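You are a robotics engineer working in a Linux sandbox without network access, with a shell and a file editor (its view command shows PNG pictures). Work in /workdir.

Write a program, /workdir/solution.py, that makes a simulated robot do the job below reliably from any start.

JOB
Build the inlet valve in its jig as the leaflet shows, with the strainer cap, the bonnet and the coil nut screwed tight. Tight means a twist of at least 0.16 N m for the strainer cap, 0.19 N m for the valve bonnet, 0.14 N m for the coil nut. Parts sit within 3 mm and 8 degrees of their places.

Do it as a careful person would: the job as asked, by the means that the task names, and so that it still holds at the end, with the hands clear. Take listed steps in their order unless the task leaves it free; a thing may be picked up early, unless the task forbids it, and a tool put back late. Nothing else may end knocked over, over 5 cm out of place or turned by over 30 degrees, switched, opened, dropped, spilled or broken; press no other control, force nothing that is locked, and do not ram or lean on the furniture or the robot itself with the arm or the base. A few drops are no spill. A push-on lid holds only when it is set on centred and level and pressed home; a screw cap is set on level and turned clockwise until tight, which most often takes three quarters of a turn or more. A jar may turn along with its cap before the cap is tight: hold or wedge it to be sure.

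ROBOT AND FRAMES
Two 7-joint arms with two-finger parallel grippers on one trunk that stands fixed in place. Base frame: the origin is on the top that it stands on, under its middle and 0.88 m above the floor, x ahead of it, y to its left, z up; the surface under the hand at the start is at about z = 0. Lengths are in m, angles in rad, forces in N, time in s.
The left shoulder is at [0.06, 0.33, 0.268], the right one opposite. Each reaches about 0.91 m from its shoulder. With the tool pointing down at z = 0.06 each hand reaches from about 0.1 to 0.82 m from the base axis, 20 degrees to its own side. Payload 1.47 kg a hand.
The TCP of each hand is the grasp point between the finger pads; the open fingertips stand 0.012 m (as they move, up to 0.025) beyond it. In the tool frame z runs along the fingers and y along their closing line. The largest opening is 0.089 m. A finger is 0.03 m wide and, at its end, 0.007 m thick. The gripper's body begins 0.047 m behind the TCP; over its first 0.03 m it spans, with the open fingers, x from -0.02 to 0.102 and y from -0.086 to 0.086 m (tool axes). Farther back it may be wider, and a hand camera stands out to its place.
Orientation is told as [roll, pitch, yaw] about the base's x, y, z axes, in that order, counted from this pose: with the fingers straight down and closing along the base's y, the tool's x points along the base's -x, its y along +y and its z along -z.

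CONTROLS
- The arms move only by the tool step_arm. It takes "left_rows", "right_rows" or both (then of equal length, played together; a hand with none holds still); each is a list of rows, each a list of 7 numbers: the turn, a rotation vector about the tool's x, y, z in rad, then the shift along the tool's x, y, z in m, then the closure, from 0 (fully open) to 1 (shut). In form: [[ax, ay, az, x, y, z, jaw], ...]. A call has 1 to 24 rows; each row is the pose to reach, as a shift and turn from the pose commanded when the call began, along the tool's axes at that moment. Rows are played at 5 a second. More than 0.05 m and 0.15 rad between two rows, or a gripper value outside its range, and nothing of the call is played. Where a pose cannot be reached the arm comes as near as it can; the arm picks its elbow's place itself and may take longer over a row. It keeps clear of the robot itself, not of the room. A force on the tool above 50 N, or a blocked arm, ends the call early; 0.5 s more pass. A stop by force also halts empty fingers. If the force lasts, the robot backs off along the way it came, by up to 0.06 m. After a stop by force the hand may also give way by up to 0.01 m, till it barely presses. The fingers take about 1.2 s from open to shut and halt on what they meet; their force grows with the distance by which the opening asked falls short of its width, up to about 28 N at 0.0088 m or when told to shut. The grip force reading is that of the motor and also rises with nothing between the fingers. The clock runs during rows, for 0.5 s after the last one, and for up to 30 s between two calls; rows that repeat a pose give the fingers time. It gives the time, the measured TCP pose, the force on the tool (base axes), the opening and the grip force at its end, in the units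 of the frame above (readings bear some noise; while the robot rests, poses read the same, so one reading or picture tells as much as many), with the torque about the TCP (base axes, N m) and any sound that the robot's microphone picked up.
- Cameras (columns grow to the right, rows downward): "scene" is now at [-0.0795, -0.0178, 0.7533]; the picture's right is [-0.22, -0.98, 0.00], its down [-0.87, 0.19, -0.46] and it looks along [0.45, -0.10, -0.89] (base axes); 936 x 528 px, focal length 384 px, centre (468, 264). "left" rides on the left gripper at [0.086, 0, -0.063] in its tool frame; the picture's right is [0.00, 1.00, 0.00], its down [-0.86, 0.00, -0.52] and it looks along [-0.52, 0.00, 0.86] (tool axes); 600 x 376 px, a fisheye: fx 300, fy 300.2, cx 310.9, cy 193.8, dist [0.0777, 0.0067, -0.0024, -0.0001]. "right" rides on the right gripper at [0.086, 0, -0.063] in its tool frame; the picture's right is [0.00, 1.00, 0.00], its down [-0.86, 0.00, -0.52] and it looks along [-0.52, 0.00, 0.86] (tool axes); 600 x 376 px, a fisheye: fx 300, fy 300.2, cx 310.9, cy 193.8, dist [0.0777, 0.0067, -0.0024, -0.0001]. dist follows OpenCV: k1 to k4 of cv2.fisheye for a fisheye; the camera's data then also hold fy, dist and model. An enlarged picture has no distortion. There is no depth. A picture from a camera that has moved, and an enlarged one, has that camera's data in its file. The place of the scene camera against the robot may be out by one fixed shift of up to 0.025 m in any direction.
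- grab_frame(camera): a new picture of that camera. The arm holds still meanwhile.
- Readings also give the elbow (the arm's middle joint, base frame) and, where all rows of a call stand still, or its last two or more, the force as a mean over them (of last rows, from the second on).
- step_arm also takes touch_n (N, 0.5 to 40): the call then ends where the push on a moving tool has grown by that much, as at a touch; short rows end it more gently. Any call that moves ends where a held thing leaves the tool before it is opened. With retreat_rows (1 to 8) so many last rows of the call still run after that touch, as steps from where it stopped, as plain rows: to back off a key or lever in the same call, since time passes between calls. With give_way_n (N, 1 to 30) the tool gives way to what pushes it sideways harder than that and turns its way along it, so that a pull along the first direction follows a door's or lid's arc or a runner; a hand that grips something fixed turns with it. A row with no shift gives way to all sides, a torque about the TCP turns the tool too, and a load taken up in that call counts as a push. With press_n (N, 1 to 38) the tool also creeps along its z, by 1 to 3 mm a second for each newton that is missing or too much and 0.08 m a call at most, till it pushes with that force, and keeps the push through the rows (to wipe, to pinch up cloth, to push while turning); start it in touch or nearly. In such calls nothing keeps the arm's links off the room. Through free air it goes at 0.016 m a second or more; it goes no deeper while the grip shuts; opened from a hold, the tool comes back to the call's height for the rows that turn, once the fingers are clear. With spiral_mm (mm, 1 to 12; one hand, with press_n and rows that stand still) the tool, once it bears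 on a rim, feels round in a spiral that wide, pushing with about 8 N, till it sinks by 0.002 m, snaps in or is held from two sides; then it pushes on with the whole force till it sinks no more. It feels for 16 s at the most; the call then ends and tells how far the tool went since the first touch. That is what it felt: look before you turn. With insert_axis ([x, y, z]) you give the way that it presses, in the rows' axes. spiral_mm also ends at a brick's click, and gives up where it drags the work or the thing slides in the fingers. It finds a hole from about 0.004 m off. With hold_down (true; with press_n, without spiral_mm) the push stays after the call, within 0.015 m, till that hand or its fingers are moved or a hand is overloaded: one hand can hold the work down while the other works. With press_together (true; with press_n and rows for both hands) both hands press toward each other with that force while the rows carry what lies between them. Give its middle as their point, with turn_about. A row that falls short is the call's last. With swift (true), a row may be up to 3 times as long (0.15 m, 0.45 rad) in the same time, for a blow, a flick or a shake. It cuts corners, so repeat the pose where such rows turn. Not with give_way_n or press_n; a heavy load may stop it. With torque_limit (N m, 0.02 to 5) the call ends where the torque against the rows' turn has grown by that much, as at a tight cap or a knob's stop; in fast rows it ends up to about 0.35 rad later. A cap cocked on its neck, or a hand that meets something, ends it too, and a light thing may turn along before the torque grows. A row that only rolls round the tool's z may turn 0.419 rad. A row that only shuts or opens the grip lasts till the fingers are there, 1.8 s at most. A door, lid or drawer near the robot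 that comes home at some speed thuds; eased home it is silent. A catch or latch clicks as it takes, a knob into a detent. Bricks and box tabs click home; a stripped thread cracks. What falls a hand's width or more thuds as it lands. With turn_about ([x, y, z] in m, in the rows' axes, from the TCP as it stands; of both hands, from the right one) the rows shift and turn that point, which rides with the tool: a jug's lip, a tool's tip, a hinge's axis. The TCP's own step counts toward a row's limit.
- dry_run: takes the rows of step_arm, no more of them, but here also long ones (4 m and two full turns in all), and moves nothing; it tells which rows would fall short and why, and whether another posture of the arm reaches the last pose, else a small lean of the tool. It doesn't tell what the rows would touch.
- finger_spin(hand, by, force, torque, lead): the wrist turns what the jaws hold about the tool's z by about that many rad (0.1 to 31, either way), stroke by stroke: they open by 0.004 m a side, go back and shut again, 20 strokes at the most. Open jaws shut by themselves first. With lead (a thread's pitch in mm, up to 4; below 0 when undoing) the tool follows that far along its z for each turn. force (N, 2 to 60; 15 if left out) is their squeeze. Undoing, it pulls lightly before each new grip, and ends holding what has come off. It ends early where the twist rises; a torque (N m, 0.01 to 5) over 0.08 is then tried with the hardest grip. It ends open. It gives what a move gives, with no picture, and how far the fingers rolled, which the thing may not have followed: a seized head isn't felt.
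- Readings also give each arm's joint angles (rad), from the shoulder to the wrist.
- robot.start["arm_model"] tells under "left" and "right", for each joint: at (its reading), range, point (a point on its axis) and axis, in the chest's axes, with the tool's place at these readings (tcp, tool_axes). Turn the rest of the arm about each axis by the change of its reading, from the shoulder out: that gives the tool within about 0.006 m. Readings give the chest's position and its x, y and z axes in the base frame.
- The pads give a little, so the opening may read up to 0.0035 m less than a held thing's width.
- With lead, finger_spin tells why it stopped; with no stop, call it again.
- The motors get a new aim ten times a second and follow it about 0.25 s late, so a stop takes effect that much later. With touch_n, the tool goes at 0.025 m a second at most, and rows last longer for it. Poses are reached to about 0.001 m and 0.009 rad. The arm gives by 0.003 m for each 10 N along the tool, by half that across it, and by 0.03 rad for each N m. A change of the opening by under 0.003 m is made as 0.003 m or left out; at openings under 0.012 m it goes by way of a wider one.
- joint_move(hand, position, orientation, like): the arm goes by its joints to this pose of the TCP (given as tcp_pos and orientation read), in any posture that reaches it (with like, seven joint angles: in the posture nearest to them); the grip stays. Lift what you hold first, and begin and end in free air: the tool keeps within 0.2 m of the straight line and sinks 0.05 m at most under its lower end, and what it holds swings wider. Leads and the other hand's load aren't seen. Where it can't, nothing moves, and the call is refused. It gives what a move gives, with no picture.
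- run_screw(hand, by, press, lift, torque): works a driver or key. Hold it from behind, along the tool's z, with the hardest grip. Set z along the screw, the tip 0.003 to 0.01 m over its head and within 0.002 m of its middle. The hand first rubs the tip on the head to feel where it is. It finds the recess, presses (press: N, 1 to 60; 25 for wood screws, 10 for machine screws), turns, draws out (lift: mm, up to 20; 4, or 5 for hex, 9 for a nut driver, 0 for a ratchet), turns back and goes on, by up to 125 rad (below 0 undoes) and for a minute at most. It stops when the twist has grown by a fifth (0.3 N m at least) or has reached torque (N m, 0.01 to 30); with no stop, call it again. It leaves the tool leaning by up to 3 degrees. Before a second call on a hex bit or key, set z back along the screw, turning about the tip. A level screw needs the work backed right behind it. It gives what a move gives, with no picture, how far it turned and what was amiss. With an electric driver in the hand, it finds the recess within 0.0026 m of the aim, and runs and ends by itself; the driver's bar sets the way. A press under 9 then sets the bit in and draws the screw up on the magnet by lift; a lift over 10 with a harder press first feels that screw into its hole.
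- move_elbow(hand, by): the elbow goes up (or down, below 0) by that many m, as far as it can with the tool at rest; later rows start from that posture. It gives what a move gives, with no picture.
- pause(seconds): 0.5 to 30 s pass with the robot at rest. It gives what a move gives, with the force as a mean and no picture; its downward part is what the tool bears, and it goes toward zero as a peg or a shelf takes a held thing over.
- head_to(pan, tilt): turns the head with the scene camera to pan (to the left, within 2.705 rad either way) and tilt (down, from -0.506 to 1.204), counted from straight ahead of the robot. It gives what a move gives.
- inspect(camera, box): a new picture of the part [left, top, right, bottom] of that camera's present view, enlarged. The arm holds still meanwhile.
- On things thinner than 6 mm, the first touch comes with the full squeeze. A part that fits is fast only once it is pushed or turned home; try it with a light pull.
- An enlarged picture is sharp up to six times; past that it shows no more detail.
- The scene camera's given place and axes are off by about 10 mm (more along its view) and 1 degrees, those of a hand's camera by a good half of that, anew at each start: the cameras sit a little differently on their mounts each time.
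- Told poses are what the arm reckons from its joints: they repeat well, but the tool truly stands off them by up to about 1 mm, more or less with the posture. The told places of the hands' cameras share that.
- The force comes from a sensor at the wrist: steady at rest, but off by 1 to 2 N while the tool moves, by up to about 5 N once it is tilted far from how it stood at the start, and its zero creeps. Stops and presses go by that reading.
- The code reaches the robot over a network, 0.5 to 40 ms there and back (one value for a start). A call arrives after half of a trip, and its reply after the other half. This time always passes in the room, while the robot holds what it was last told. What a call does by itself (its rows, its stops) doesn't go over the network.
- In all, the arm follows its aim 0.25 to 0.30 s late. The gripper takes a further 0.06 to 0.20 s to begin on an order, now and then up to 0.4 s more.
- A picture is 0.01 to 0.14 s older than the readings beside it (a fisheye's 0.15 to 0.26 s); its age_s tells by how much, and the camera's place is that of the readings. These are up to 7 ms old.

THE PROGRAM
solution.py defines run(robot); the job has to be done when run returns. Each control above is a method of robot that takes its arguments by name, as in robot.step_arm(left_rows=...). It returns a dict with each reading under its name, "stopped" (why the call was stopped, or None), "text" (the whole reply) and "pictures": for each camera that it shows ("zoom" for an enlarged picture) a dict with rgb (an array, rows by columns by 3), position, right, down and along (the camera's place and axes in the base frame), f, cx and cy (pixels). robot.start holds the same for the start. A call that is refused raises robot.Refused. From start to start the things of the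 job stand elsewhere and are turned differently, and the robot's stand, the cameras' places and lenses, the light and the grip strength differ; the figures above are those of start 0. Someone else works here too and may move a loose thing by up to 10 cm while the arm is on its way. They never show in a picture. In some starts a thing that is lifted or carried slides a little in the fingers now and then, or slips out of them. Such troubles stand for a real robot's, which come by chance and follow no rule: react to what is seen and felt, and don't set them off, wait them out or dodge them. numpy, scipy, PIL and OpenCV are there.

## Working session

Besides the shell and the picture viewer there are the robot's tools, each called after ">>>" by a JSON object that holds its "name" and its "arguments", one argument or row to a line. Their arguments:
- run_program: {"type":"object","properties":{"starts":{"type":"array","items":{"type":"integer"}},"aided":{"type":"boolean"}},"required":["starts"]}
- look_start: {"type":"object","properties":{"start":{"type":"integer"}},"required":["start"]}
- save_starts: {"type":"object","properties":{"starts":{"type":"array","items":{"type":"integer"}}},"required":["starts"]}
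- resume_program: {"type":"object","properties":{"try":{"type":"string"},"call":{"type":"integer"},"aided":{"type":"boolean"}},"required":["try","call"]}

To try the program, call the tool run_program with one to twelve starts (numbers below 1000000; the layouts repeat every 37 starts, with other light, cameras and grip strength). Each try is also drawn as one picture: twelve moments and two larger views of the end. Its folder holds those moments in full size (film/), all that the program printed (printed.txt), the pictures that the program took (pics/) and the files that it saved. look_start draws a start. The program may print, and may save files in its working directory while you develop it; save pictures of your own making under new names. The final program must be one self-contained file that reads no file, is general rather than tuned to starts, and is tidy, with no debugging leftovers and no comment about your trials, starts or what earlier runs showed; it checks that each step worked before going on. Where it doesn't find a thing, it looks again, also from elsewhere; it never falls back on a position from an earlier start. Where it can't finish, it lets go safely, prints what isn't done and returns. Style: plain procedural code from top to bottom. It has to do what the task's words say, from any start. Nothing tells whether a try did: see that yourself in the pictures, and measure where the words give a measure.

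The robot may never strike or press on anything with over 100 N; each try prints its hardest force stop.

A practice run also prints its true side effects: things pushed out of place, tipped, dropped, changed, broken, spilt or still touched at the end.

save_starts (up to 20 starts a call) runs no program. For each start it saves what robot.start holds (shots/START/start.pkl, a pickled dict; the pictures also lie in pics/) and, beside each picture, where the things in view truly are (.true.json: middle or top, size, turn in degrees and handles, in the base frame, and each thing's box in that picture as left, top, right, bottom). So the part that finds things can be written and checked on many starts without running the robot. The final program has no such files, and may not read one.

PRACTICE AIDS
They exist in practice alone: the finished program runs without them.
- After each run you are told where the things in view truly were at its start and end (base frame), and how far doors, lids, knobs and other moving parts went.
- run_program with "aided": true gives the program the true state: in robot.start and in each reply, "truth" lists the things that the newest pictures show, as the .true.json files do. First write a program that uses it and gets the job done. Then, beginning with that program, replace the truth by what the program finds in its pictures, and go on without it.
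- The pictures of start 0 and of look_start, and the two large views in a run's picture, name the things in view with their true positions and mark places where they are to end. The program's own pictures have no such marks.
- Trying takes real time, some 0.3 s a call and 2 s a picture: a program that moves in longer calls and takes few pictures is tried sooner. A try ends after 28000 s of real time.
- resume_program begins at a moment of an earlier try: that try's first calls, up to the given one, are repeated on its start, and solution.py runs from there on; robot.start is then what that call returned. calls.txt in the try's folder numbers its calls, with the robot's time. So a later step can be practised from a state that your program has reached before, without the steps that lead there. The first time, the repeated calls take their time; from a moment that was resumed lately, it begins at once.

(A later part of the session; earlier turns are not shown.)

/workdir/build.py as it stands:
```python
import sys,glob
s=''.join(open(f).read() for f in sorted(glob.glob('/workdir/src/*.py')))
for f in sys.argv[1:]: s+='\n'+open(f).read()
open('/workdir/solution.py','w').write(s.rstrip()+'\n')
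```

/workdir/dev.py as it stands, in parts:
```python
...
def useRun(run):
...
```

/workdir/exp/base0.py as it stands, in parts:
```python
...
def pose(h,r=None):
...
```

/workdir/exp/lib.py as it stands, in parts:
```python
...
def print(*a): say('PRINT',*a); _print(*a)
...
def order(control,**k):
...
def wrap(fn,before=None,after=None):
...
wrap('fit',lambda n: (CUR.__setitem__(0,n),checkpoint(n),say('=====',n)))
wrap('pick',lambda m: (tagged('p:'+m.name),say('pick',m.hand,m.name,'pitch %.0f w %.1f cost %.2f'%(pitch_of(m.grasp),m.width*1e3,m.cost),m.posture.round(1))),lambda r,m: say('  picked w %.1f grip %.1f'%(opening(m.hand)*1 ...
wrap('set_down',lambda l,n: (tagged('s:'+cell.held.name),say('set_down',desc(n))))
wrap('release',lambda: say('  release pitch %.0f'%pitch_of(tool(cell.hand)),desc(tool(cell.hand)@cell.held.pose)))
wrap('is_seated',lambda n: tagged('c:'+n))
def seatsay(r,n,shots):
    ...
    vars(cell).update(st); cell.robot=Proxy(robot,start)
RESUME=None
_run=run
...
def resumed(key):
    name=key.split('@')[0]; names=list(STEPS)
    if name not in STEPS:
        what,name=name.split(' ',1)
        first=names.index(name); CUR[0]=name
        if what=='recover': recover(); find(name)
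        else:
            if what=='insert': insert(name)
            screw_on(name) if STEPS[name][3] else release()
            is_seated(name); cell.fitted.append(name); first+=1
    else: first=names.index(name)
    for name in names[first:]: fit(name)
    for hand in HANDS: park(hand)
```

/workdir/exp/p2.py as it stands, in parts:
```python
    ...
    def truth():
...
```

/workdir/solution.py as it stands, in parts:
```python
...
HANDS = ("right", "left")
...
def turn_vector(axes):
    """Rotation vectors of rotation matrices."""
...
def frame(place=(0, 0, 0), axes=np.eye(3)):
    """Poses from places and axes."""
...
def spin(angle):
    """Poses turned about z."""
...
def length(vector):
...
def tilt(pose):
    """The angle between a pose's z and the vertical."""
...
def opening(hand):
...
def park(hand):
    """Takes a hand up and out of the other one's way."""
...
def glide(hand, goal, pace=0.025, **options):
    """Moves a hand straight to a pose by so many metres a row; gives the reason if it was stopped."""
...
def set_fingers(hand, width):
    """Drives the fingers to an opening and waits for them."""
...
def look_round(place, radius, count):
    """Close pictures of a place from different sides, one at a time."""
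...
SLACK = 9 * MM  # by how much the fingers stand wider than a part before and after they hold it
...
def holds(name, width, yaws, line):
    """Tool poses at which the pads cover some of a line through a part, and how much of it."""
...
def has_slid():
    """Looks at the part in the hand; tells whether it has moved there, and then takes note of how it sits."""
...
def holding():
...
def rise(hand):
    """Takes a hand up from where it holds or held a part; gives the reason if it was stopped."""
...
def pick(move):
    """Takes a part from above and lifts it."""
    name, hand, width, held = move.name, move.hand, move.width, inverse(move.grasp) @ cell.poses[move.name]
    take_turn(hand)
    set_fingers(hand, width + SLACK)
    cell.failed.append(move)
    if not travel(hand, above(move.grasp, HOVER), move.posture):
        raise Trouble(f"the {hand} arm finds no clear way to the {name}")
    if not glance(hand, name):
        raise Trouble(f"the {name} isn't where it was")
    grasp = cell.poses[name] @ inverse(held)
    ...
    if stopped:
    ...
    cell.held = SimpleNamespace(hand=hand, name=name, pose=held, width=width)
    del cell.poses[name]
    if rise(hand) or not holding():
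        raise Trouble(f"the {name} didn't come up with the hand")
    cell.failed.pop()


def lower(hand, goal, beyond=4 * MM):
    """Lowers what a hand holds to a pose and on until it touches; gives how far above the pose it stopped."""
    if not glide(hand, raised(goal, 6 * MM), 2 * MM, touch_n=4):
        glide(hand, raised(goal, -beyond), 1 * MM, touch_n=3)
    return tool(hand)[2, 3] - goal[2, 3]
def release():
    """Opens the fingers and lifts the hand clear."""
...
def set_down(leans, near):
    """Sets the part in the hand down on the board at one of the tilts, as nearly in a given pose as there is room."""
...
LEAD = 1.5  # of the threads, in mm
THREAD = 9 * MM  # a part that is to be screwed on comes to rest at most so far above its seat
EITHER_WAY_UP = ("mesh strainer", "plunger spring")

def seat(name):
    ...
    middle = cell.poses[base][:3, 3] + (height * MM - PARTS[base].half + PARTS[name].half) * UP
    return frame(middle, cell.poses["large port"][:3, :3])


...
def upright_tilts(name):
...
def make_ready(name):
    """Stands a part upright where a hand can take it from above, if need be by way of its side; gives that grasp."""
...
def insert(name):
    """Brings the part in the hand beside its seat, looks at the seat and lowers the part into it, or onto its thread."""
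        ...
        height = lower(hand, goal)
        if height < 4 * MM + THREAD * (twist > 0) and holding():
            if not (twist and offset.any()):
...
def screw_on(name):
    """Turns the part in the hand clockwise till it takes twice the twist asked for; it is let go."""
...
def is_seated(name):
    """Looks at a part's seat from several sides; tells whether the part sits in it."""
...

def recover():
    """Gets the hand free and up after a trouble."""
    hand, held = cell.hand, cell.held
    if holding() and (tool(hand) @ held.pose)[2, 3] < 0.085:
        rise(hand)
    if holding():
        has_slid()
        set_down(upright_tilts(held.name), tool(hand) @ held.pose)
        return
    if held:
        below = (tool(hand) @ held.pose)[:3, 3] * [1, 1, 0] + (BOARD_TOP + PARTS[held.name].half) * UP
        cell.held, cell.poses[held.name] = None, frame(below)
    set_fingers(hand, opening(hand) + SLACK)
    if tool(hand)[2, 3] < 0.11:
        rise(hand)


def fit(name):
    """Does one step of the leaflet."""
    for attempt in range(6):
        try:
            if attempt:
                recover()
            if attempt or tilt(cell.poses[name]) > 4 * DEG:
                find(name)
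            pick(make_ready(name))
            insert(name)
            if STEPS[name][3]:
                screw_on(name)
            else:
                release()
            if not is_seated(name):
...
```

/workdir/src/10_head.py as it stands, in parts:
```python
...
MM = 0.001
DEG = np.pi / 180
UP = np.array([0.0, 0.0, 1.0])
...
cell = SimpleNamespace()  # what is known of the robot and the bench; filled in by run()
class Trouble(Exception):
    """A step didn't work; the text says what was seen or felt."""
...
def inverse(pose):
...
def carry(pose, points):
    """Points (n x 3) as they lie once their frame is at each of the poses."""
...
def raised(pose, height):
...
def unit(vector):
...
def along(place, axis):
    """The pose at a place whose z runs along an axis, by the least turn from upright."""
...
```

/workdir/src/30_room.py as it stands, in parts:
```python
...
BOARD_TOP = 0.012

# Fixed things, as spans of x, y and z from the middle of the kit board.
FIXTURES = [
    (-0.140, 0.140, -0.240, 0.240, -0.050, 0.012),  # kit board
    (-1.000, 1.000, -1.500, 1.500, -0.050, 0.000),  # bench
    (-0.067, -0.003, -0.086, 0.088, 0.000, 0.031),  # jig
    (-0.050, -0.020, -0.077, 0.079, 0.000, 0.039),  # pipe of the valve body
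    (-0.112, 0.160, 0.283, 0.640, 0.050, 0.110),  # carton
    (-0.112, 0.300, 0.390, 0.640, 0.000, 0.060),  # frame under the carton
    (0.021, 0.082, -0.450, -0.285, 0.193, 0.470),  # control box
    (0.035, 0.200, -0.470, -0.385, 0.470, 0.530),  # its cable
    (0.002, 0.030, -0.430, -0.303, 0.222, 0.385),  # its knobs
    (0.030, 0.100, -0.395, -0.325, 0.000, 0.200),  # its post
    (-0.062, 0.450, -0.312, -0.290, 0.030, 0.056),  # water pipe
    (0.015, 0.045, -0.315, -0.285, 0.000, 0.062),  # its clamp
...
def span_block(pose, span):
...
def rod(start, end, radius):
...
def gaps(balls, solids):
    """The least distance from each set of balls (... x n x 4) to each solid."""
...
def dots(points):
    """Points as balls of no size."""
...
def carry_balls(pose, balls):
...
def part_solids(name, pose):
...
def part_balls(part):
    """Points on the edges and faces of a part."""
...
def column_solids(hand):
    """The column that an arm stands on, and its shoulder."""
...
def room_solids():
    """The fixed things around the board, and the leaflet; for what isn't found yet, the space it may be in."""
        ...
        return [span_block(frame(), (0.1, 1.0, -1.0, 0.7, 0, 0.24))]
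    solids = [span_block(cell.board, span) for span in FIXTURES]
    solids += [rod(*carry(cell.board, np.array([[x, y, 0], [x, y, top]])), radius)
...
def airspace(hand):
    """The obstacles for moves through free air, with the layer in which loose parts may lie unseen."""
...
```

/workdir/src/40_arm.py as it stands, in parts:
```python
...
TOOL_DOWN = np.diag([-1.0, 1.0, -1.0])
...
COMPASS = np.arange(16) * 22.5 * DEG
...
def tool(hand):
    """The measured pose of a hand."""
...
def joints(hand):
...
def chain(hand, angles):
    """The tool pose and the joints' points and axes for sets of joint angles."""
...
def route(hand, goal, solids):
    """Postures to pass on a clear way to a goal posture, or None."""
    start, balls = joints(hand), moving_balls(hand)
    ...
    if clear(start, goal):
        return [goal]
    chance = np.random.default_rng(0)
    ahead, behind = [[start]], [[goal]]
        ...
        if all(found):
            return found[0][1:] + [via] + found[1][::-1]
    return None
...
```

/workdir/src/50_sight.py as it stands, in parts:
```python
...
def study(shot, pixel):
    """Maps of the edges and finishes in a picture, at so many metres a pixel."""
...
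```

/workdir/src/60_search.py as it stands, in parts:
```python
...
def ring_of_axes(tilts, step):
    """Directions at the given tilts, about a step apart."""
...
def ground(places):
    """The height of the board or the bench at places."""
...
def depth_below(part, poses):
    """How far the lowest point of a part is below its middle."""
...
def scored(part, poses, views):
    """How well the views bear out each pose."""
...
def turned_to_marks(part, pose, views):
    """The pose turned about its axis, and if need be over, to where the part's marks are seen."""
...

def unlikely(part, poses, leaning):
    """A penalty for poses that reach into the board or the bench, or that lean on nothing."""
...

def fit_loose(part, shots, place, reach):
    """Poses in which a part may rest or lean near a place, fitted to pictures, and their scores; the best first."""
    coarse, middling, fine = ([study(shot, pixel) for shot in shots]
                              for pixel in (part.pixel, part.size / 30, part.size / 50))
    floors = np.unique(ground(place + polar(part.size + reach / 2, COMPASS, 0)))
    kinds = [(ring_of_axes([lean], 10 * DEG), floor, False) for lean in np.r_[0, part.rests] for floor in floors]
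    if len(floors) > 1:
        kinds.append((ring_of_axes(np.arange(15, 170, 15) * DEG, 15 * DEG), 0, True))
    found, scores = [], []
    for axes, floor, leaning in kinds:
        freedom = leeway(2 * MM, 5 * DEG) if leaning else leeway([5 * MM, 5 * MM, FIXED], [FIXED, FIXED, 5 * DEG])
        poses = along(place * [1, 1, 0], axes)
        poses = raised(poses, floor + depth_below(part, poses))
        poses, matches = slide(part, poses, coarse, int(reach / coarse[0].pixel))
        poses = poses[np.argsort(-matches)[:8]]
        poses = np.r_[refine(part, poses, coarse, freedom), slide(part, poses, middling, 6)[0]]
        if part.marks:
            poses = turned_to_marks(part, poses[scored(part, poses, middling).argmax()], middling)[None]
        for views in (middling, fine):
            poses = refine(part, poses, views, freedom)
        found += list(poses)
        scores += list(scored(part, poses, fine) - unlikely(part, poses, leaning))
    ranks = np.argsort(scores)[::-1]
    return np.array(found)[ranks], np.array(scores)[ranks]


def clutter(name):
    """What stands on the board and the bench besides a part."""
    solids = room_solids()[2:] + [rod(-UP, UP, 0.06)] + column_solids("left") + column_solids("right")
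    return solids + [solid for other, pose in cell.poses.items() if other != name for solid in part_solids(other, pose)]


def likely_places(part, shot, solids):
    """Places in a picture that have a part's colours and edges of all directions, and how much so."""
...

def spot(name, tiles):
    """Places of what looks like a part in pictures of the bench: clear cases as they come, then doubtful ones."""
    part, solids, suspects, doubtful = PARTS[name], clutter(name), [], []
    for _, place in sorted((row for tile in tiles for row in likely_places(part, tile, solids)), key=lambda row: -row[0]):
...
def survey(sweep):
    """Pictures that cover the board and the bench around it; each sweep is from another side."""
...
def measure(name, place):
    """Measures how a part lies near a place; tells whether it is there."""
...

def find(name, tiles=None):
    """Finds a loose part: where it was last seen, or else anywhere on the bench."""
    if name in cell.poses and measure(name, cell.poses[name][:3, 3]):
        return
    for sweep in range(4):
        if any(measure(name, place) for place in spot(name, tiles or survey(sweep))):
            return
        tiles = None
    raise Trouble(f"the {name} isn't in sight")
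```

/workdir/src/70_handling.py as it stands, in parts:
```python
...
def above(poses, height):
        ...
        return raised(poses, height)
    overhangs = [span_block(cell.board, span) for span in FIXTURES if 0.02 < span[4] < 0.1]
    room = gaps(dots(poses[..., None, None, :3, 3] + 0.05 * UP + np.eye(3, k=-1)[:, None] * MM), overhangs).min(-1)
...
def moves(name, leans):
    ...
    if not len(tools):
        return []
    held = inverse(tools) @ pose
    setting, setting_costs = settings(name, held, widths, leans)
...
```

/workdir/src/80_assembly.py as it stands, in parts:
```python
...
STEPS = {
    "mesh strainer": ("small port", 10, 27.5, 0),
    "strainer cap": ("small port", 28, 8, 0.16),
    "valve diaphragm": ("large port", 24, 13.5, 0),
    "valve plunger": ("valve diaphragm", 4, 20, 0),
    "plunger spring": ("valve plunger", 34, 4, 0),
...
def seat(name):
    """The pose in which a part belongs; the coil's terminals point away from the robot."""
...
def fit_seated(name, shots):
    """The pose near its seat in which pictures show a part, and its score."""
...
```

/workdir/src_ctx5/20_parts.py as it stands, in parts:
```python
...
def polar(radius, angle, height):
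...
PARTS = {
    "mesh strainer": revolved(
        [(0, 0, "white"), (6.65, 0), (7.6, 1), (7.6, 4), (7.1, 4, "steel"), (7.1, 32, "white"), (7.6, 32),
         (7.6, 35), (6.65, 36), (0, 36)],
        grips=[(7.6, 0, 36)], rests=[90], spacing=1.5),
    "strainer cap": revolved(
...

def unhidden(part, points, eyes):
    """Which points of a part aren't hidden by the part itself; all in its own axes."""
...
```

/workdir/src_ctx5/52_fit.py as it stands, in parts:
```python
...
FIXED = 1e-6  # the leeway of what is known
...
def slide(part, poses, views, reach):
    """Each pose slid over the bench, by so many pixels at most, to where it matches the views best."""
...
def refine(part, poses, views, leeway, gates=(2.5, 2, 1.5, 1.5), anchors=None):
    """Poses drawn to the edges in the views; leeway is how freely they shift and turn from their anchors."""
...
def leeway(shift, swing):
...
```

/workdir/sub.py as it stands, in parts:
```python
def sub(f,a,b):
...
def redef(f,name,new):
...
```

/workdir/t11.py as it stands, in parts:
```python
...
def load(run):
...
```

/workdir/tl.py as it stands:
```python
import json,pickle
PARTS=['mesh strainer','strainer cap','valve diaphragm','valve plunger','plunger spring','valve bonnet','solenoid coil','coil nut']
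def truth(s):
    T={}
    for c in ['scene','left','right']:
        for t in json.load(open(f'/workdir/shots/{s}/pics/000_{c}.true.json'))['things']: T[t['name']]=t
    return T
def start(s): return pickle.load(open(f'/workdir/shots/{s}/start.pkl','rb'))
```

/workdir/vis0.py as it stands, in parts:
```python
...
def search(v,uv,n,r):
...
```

View /workdir/pics/a.png

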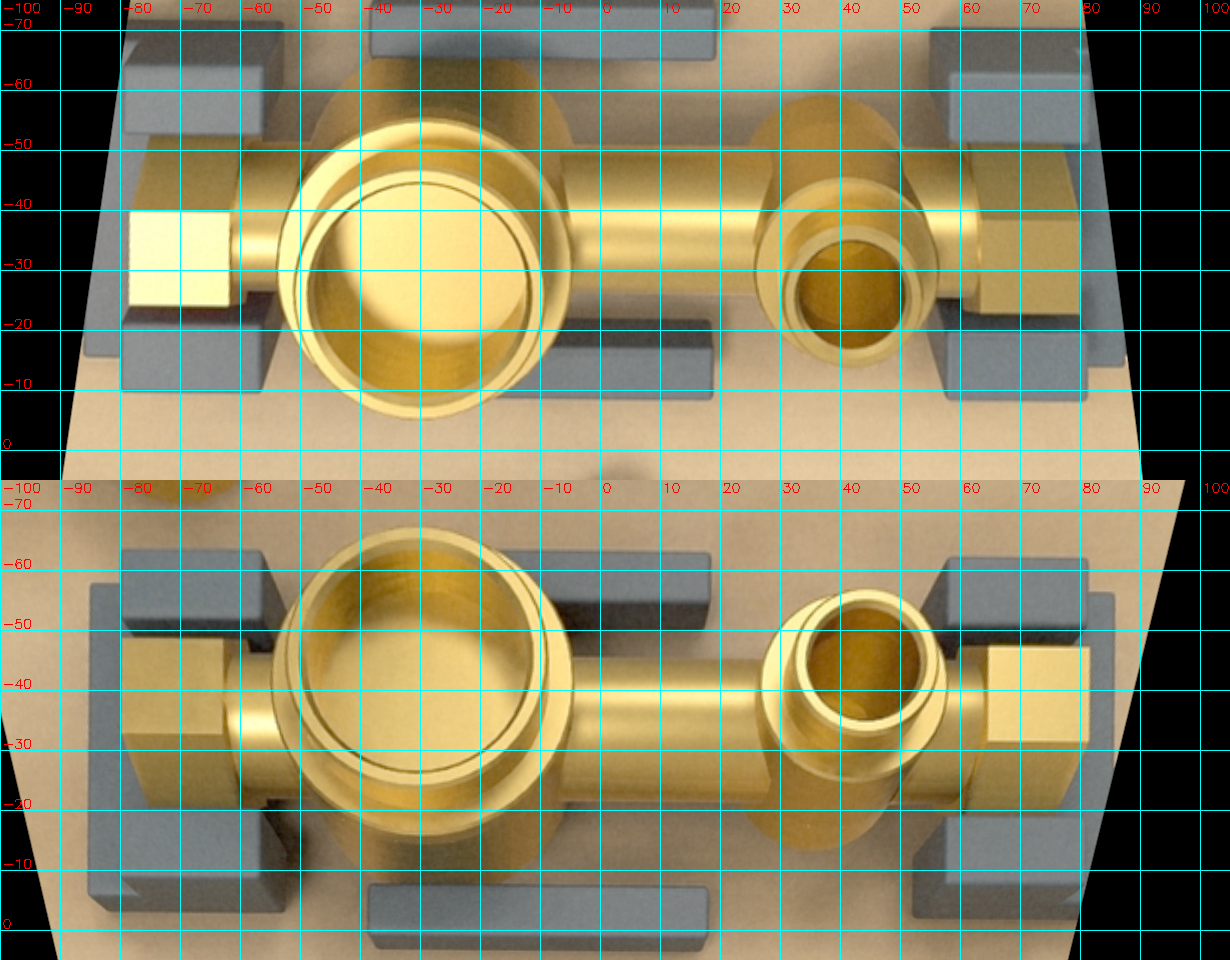

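```bash
cd /workdir && for r in runs/0{28,31,32}*; do python3 - $r <<'E'
import sys,re,pickle
r=sys.argv[1]
L=[l for l in open(r+'/log.txt') if 'seated?' in l and ' 80.]' in l]
T=pickle.load(open(r+'/truth.pkl','rb'))
if L: print(r[-13:],re.search(r'yaw (\S+)',L[-1]).group(1),L[-1].split()[-1],T['solenoid coil']['yaw'],end=' | ')
E
done; echo
cat > t29.py <<'E'
from dev import *
# score of a part that is absent from its seat, in the pictures of the step before
order_=list(STEPS)
for run in sys.argv[1:]:
    S,T=useRun(run); row=[]
    for before,name in [('bench','mesh strainer'),('mesh strainer','strainer cap'),('bench','valve diaphragm')]+list(zip(order_[2:],order_[3:])):
        sh=[s for s in S if s.tag=='c:'+before][-3:] if before!='bench' else [S[3],S[5],S[7]]
        last=[s for s in S if s.tag=='c:'+name][-1]
        cell.poses=dict(last.poses); cell.fitted=list(last.fitted)
        P,sc=fit_seated(name,sh); row.append(f"{name.split()[1]} {sc:.2f} dz {(P-seat(name))[2,3]*1e3:.0f}")
    print(run,*row,sep=' | ')
E
python3 t29.py 032_start1117 032_start1127 032_start1139 032_start1145 032_start1135
```

```text
028_start1110 0.6 -90.0 -90.0 | 028_start1111 -0.7 -90.0 -91.0 | 028_start1113 -0.3 -89.0 -93.0 | 028_start1114 -1.2 -91.0 -92.0 | 028_start1118 2.6 -88.0 -88.0 | 028_start1119 0.5 -90.0 -90.0 | 028_start1121 0.8 -90.0 -90.0 | 031_start1116 -0.1 -90.0 -90.0 | 031_start1124 -1.3 -91.0 -92.0 | 031_start1126 -3.8 -94.0 -96.0 | 031_start1130 -1.3 -91.0 -91.0 | 031_start1141 -0.3 -90.0 -91.0 | 032_start1117 -0.6 -90.0 -90.0 | 032_start1127 -0.4 -90.0 -91.0 | 032_start1133 0.1 -91.0 -91.0 | 032_start1134 -0.5 -90.0 -91.0 | 032_start1135 3.2 -86.0 -86.0 | 032_start1138 -0.4 -90.0 -91.0 | 032_start1139 0.2 -90.0 -90.0 | 032_start1145 -0.4 -90.0 -90.0 | 
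032_start1117 | strainer 0.25 dz 8 | cap 0.38 dz 6 | diaphragm 0.28 dz 9 | plunger 0.38 dz -1 | spring 0.26 dz -0 | bonnet 0.28 dz -3 | coil 0.13 dz 2 | nut 0.16 dz -0
032_start1127 | strainer 0.27 dz 4 | cap 0.28 dz 2 | diaphragm 0.29 dz 5 | plunger 0.37 dz 0 | spring 0.30 dz 0 | bonnet 0.35 dz -0 | coil 0.17 dz 1 | nut 0.12 dz -0
032_start1139 | strainer 0.23 dz 8 | cap 0.28 dz 1 | diaphragm 0.25 dz 8 | plunger 0.35 dz 1 | spring 0.28 dz -0 | bonnet 0.31 dz 5 | coil 0.16 dz 0 | nut 0.13 dz 12
032_start1145 | strainer 0.26 dz 1 | cap 0.35 dz 2 | diaphragm 0.27 dz 4 | plunger 0.37 dz 0 | spring 0.35 dz -0 | bonnet 0.33 dz -2 | coil 0.17 dz 1 | nut 0.13 dz -0
032_start1135 | strainer 0.25 dz 8 | cap 0.38 dz 0 | diaphragm 0.25 dz 8 | plunger 0.42 dz -0 | spring 0.29 dz 0 | bonnet 0.30 dz 0 | coil 0.15 dz 4 | nut 0.11 dz 0
```

```bash
cd /workdir && rm -rf src_ctx6 && cp -r src src_ctx6 && cat sub.py && python3 - <<'E'
from sub import *
sub('30','''# Fixed things, as spans of x, y and z from the middle of the kit board.
FIXTURES = [
    (-0.140, 0.140, -0.240, 0.240, -0.050, 0.012),  # kit board
    (-1.000, 1.000, -1.500, 1.500, -0.050, 0.000),  # bench
    (-0.067, -0.003, -0.086, 0.088, 0.000, 0.031),  # jig
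    (-0.050, -0.020, -0.077, 0.079, 0.000, 0.039),  # pipe of the valve body
''','''# Fixed things, as spans of x, y and z from the middle of the kit board.
FLOORS = [
    (-0.140, 0.140, -0.240, 0.240, -0.050, 0.012),  # kit board
    (-1.000, 1.000, -1.500, 1.500, -0.050, 0.000),  # bench
]
JIG = [
    (-0.047, -0.023, -0.078, 0.079, 0.000, 0.039),  # pipe of the valve body
    (-0.067, -0.003, -0.041, 0.020, 0.000, 0.023),  # rails beside it
    (-0.063, -0.007, -0.087, -0.056, 0.000, 0.031),  # blocks at its ends
    (-0.063, -0.007, 0.056, 0.088, 0.000, 0.031),
]
FURNITURE = [
''')
sub('30',"for span in FIXTURES]","for span in FLOORS + JIG + FURNITURE]")
sub('70',"for span in FIXTURES if 0.02 < span[4] < 0.1]","for span in FURNITURE if 0.02 < span[4] < 0.1]")
redef('40','travel','''
def swing(hand, pose, angles, halvings=5):
    """Turns an arm's joints straight to a posture, by halves if that is far or refused; tells whether it got there."""
    change = np.abs(angles - joints(hand))
    if change[:6].max() < 0.9:
        try:
            reply = order("joint_move", hand=hand, position=pose[:3, 3].tolist(), like=angles.tolist(),
                          orientation=Rotation.from_matrix(pose[:3, :3] @ TOOL_DOWN).as_euler("xyz").tolist())
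            cell.aim[hand] = tool(hand) if reply["stopped"] else pose
            if reply["stopped"]:
                raise Trouble(reply["stopped"])
            return True
        except cell.robot.Refused:
            if change.max() < 0.4:
                return False
    middle = (joints(hand) + angles) / 2
    return (halvings > 0 and swing(hand, chain(hand, middle)[0], middle, halvings - 1)
            and swing(hand, pose, angles, halvings - 1))


def travel(hand, pose, angles):
    """Moves an arm round the obstacles to a pose in a posture; tells whether it got there."""
    vias = route(hand, angles, airspace(hand))
    return vias is not None and all(swing(hand, chain(hand, via)[0], via) for via in vias) and swing(hand, pose, angles)
''')
sub('40','''    """Postures to pass on a clear way to a goal posture, or None."""''','''    """Postures to pass on a clear way to a goal posture; None if no way is found."""''')
sub('40',"        return [goal]\n","        return []\n")
sub('40',"return found[0][1:] + [via] + found[1][::-1]","return found[0][1:] + [via] + found[1][:0:-1]")

# points inside a part
redef('20','unhidden','''
def within(part, points):
    """Which points lie inside a part; all in its own axes."""
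    x, y, z = np.moveaxis(points, -1, 0)
    return part.inside[np.int32(z * 1e4 + 800).clip(0, 1599), np.int32(np.hypot(x, y) * 1e4).clip(0, 599)] > 0


def unhidden(part, points, eyes):
    """Which points of a part aren't hidden by the part itself; all in its own axes."""
    reach = np.arange(0.8 * MM, 2 * max(part.radius, part.half), 0.7 * part.spacing, dtype=np.float32)
    lines = np.float32(points)[..., None] + np.float32(unit(eyes - points))[..., None] * reach
    return ~within(part, np.swapaxes(lines, -1, -2)).any(-1)
''')

redef('60','unlikely','''
def unlikely(part, poses, support):
    """A penalty for poses that reach into the valve, the board or the bench, or that lack their support."""
    balls = carry_balls(poses, part_balls(part))
    room = gaps(balls, [span_block(cell.board, span) for span in FLOORS])
    misfit = {"floor": np.abs(room.min(-1)), "edge": np.abs(room).sum(-1), "jig": -room.min(-1)}[support]
    buried = sum(within(PARTS[name], carry(inverse(cell.poses[name]), balls[..., :3])).mean(-1) for name in cell.fitted)
    return 0.05 * (support != "floor") + 0.05 * (misfit / MM - 1.5).clip(0, 6) + 2 * buried
''')
redef('60','fit_loose','''
def fit_loose(part, shots, place, reach):
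    """Poses in which a part may rest or lean near a place, fitted to pictures, and their scores; the best first."""
    coarse, middling, fine = ([study(shot, pixel) for shot in shots]
                              for pixel in (part.pixel, part.size / 30, part.size / 50))
    floors = np.unique(ground(place + polar(part.size + reach / 2, COMPASS, 0)))
    kinds = [(ring_of_axes([lean], 10 * DEG), floor, "floor") for lean in np.r_[0, part.rests] for floor in floors]
    askew = ring_of_axes(np.arange(15, 170, 15) * DEG, 15 * DEG)
    if len(floors) > 1:
        kinds.append((askew, 0, "edge"))
    if gaps(dots(place[None]), valve_solids()).min() < part.size + 5 * MM:
        kinds += [(askew, floor, "jig") for floor in np.arange(BOARD_TOP, 0.056, 6 * MM)]
    found, scores, sightline = [], [], coarse[0].pose[:3, 3] - place
    for axes, floor, support in kinds:
        if support == "jig" and max(scores) > 0.85:
            break
        freedom = leeway([5 * MM, 5 * MM, FIXED], [FIXED, FIXED, 5 * DEG]) if support == "floor" else leeway(2 * MM, 5 * DEG)
        poses = along(place * [1, 1, 0], axes)
        poses = raised(poses, floor + depth_below(part, poses))
        if support == "jig":
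            poses[:, :2, 3] += np.outer(poses[:, 2, 3] - place[2], sightline[:2] / sightline[2])
        poses, matches = slide(part, poses, coarse, int(reach / coarse[0].pixel))
        poses = poses[np.argsort(-matches)[:8]]
        poses = np.r_[refine(part, poses, coarse, freedom), slide(part, poses, middling, 6)[0]]
        if part.marks:
            poses = turned_to_marks(part, poses[scored(part, poses, middling).argmax()], middling)[None]
        for views in (middling, fine):
            poses = refine(part, poses, views, freedom)
        found += list(poses)
        scores += list(scored(part, poses, fine) - unlikely(part, poses, support))
    ranks = np.argsort(scores)[::-1]
    return np.array(found)[ranks], np.array(scores)[ranks]
''')
redef('60','clutter','''
def valve_solids():
    """The jig and the valve, as far as it is built."""
    solids = [solid for name in cell.fitted for solid in part_solids(name, cell.poses[name])]
    return solids + [span_block(cell.board, span) for span in JIG]


def clutter(name):
    """What stands on the board and the bench besides a part and the valve."""
    solids = room_solids()[len(FLOORS + JIG):] + [rod(-UP, UP, 0.06)] + column_solids("left") + column_solids("right")
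    others = [other for other in cell.poses if other != name and other not in cell.fitted]
    return solids + [solid for other in others for solid in part_solids(other, cell.poses[other])]
''')
sub('60','''def spot(name, tiles):
    """Places of what looks like a part in pictures of the bench: clear cases as they come, then doubtful ones."""
    part, solids, suspects, doubtful = PARTS[name], clutter(name), [], []''','''def spot(part, tiles, solids):
    """Places beside the solids where pictures seem to show a part: clear cases as they come, then doubtful ones."""
    suspects, doubtful = [], []''')
redef('60','find','''
def find(name, tiles=None):
    """Finds a loose part: where it was last seen, or else anywhere on the bench or the valve."""
    if name in cell.poses and measure(name, cell.poses[name][:3, 3]):
        return
    for sweep in range(4):
        tiles = tiles if tiles and not sweep else survey(sweep)
        for solids in (clutter(name) + valve_solids(), clutter(name)):
            if any(measure(name, place) for place in spot(PARTS[name], tiles, solids)):
                return
    raise Trouble(f"the {name} isn't in sight")
''')
E
grep -n "FIXTURES" src/*.py exp/lib.py; sed -n '/^def pick/,/^def lower/p' src/70_handling.py | head -5
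```

```text
def sub(f,a,b):
    import glob
    f=glob.glob(f'/workdir/src/{f}*.py')[0] if f[0].isdigit() else f
    s=open(f).read(); assert s.count(a)==1,(f,a,s.count(a)); open(f,'w').write(s.replace(a,b))
def redef(f,name,new):
    import glob,re
    f=glob.glob(f'/workdir/src/{f}*.py')[0]; s=open(f).read(); a=s.index(f'def {name}(')
    m=re.search(r'\n\n\n(?=\S)',s[a:]); b=a+m.start()+1 if m else len(s)
    open(f,'w').write(s[:a]+new.strip('\n')+'\n'+s[b:])
def pick(move):
    """Takes a part from above and lifts it."""
    name, hand, width, held = move.name, move.hand, move.width, inverse(move.grasp) @ cell.poses[move.name]
    take_turn(hand)
    set_fingers(hand, width + SLACK)
```

```bash
cd /workdir && python3 - <<'E'
from sub import *
sub('70','''def pick(move):
    """Takes a part from above and lifts it."""''','''def grip(move):
    """Comes down on a part and shuts the fingers on it."""''')
sub('70','''    del cell.poses[name]
    if rise(hand) or not holding():
        raise Trouble(f"the {name} didn't come up with the hand")
    cell.failed.pop()
''','''    del cell.poses[name]


def pick(move):
    """Takes a part and lifts it."""
    grip(move)
    if rise(move.hand) or not holding():
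        raise Trouble(f"the {move.name} didn't come up with the hand")
    cell.failed.pop()
''')
sub('80','''THREAD = 9 * MM  # a part that is to be screwed on comes to rest at most so far above its seat
''','''THREAD = 10 * MM  # a part that is to be screwed on comes to rest up to about so far above its seat
DRAG = 1 * DEG  # by how much the nut takes the coil along as it comes tight
''')
sub('80','''    return frame(middle, cell.poses["large port"][:3, :3])''','''    return frame(middle, cell.poses["large port"][:3, :3]) @ spin(DRAG)''')
redef('80','is_seated','''
def look_at_seat(name):
    """Looks at a part's seat from several sides; tells whether the part is there, and takes note of how it sits."""
    cell.poses[name] = seat(name)
    shots = list(look_round(seat(name)[:3, 3], 1.5 * PARTS[name].size + 0.015, 3))
    if not shots:
        raise Trouble(f"no hand gets a view of the seat of the {name}")
    cell.poses[name], score = fit_seated(name, shots)
    return score > 0.6


def sits(name, proud=0.0):
    """Whether a part was last seen straight in its seat, or up to so far above it."""
    error = inverse(seat(name)) @ cell.poses[name]
    straight = length(turn_vector(error[:3, :3])) < 3.5 * DEG if PARTS[name].marks else tilt(error) < 6 * DEG
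    return straight and length(error[:3, 3] - error[2, 3].clip(0, proud) * UP) < 2.5 * MM


def put_in(name, again):
    """Takes a part to its seat from where it is, screws it tight if it has a thread, and checks how it sits."""
    threaded = STEPS[name][3] > 0
    if again or tilt(cell.poses[name]) > 4 * DEG:
        over_seat = name in cell.poses and length((cell.poses[name] - seat(name))[:2, 3]) < 0.02
        if not (over_seat and look_at_seat(name)):
            find(name)
    if threaded or not sits(name):
        move = make_ready(name)
        if threaded and sits(name, THREAD):
            grip(move)
        else:
            pick(move)
            insert(name)
        if threaded:
            screw_on(name)
        else:
            release()
        if not (look_at_seat(name) and sits(name)):
            raise Trouble(f"the {name} doesn't sit right")
    cell.poses[name] = frame(np.r_[cell.poses[name][:2, 3], seat(name)[2, 3]], seat(name)[:3, :3])
    cell.fitted.append(name)
''')
redef('80','recover','''
def recover():
    """Gets the hand up after a trouble, and free of what it holds."""
    hand, held, loaded = cell.hand, cell.held, holding()
    if held and not loaded:
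        below = (tool(hand) @ held.pose)[:3, 3] * [1, 1, 0] + (BOARD_TOP + PARTS[held.name].half) * UP
        cell.held, cell.poses[held.name] = None, frame(below)
    if not loaded:
        set_fingers(hand, opening(hand) + SLACK)
    if tool(hand)[2, 3] < 0.1 or gaps(dots(tool(hand)[None, :3, 3]), valve_solids()).min() < 0.05:
        rise(hand)
    if loaded:
        has_slid()
        set_down(upright_tilts(held.name), tool(hand) @ held.pose)


def let_go():
    """Lowers what the hand holds until it touches something, and leaves it there."""
    glide(cell.hand, raised(tool(cell.hand), -tool(cell.hand)[2, 3]), 4 * MM, touch_n=3)
    release()


def works(step, *arguments):
    """Runs a step; tells whether it worked, and prints why if it didn't."""
    try:
        step(*arguments)
    except (Trouble, cell.robot.Refused) as trouble:
        print(f"Trouble: {trouble}.")
        return False
    return True
''')
redef('80','fit','''
def fit(name):
    """Does one step of the leaflet; after a trouble the hand is got free, and it goes on from where the part is."""
    for attempt in range(9):
        if works(put_in, name, attempt > 0):
            return
        if not any(works(recover) for _ in range(3)) and cell.held:
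            let_go()
    raise Trouble(f"the {name} doesn't go in")
''')
sub('80','''        recover()
    for hand in HANDS:
        park(hand)''','''    for hand in HANDS:
        works(park, hand)''')
sub('80',"if height < 4 * MM + THREAD * (twist > 0) and holding():","if height < 3.5 * MM + THREAD * (twist > 0) and holding():")
s=open('exp/lib.py').read()
s=s.replace("wrap('pick',lambda m","wrap('grip',lambda m").replace("wrap('is_seated'","wrap('look_at_seat'")
s=s.replace("if what=='recover': recover(); find(name)","if what=='recover': works(recover); cell.again=True")
s=s.replace("is_seated(name); cell.fitted.append(name); first+=1","look_at_seat(name); cell.fitted.append(name); first+=1")
s=s.replace("RESUME=None","""_put_in=put_in
def put_in(name,again):
    again=again or vars(cell).pop('again',False); return _put_in(name,again)
RESUME=None""")
open('exp/lib.py','w').write(s)
E
cat > exp/drop.py <<'E'
# stress test: lets parts fall over or beside the valve, once each
_glance=glance; DROPPED=set(); RNG=[None]
def glance(hand,name):
    r=_glance(hand,name); held=cell.held
    if RNG[0] is None: RNG[0]=np.random.default_rng(int(abs(cell.mount['left'][0,3])*1e8)+DROPSEED)
    g=RNG[0]
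    if held and held.name not in DROPPED:
        DROPPED.add(held.name)
        if g.uniform()<0.55:
            off=polar(g.choice([0.001,g.uniform(0.005,0.02),g.uniform(0.02,0.045),g.uniform(0.02,0.045)]),g.uniform(0,6.28),0)
            P=cell.aim[hand].copy(); P[:2,3]+=(seat(held.name)[:3,3]+off-(P@held.pose)[:3,3])[:2]
            glide(hand,P); print('FORCED DROP',held.name,(off*1e3).round())
            set_fingers(hand,held.width+0.012); set_fingers(hand,0)
            raise Trouble('forced')
    return r
DROPSEED=0
E
python3 build.py exp/lib.py exp/drop.py; python3 -m pyflakes solution.py 2>/dev/null | head; python3 -c "import solution"
cat > t30.py <<'E'
from dev import *
# offline check of search timing on old pictures
S,T=useRun('032_start1134')
tiles=[s for s in S if s.tag=='tile']
for name,tt in (('plunger spring',703),('valve bonnet',825)):
    tl_=[s for s in tiles if tt-40<s.t<tt]; cell.poses=dict(tl_[0].poses); cell.fitted=list(tl_[0].fitted)
    for solids in (clutter(name)+valve_solids(),clutter(name)):
        t=time.time(); print(name,[p.round(3) for p in spot(PARTS[name],tl_,solids)],round(time.time()-t,1))
E
python3 t30.py
```

```text
plunger spring [array([ 0.296, -0.002,  0.02 ]), array([ 0.346, -0.412,  0.006]), array([ 0.497, -0.26 ,  0.008]), array([ 0.45 , -0.407,  0.006]), array([ 0.467, -0.408,  0.006])] 6.0
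plunger spring [array([ 0.296, -0.002,  0.02 ]), array([ 0.289, -0.057,  0.02 ]), array([ 0.289, -0.057,  0.02 ]), array([ 0.289, -0.181,  0.023]), array([ 0.266, -0.147,  0.076])] 25.6
valve bonnet [array([ 0.364, -0.278,  0.029]), array([ 0.424, -0.383,  0.029])] 9.5
valve bonnet [array([ 0.364, -0.278,  0.029]), array([ 0.26 , -0.128,  0.079])] 15.5
```

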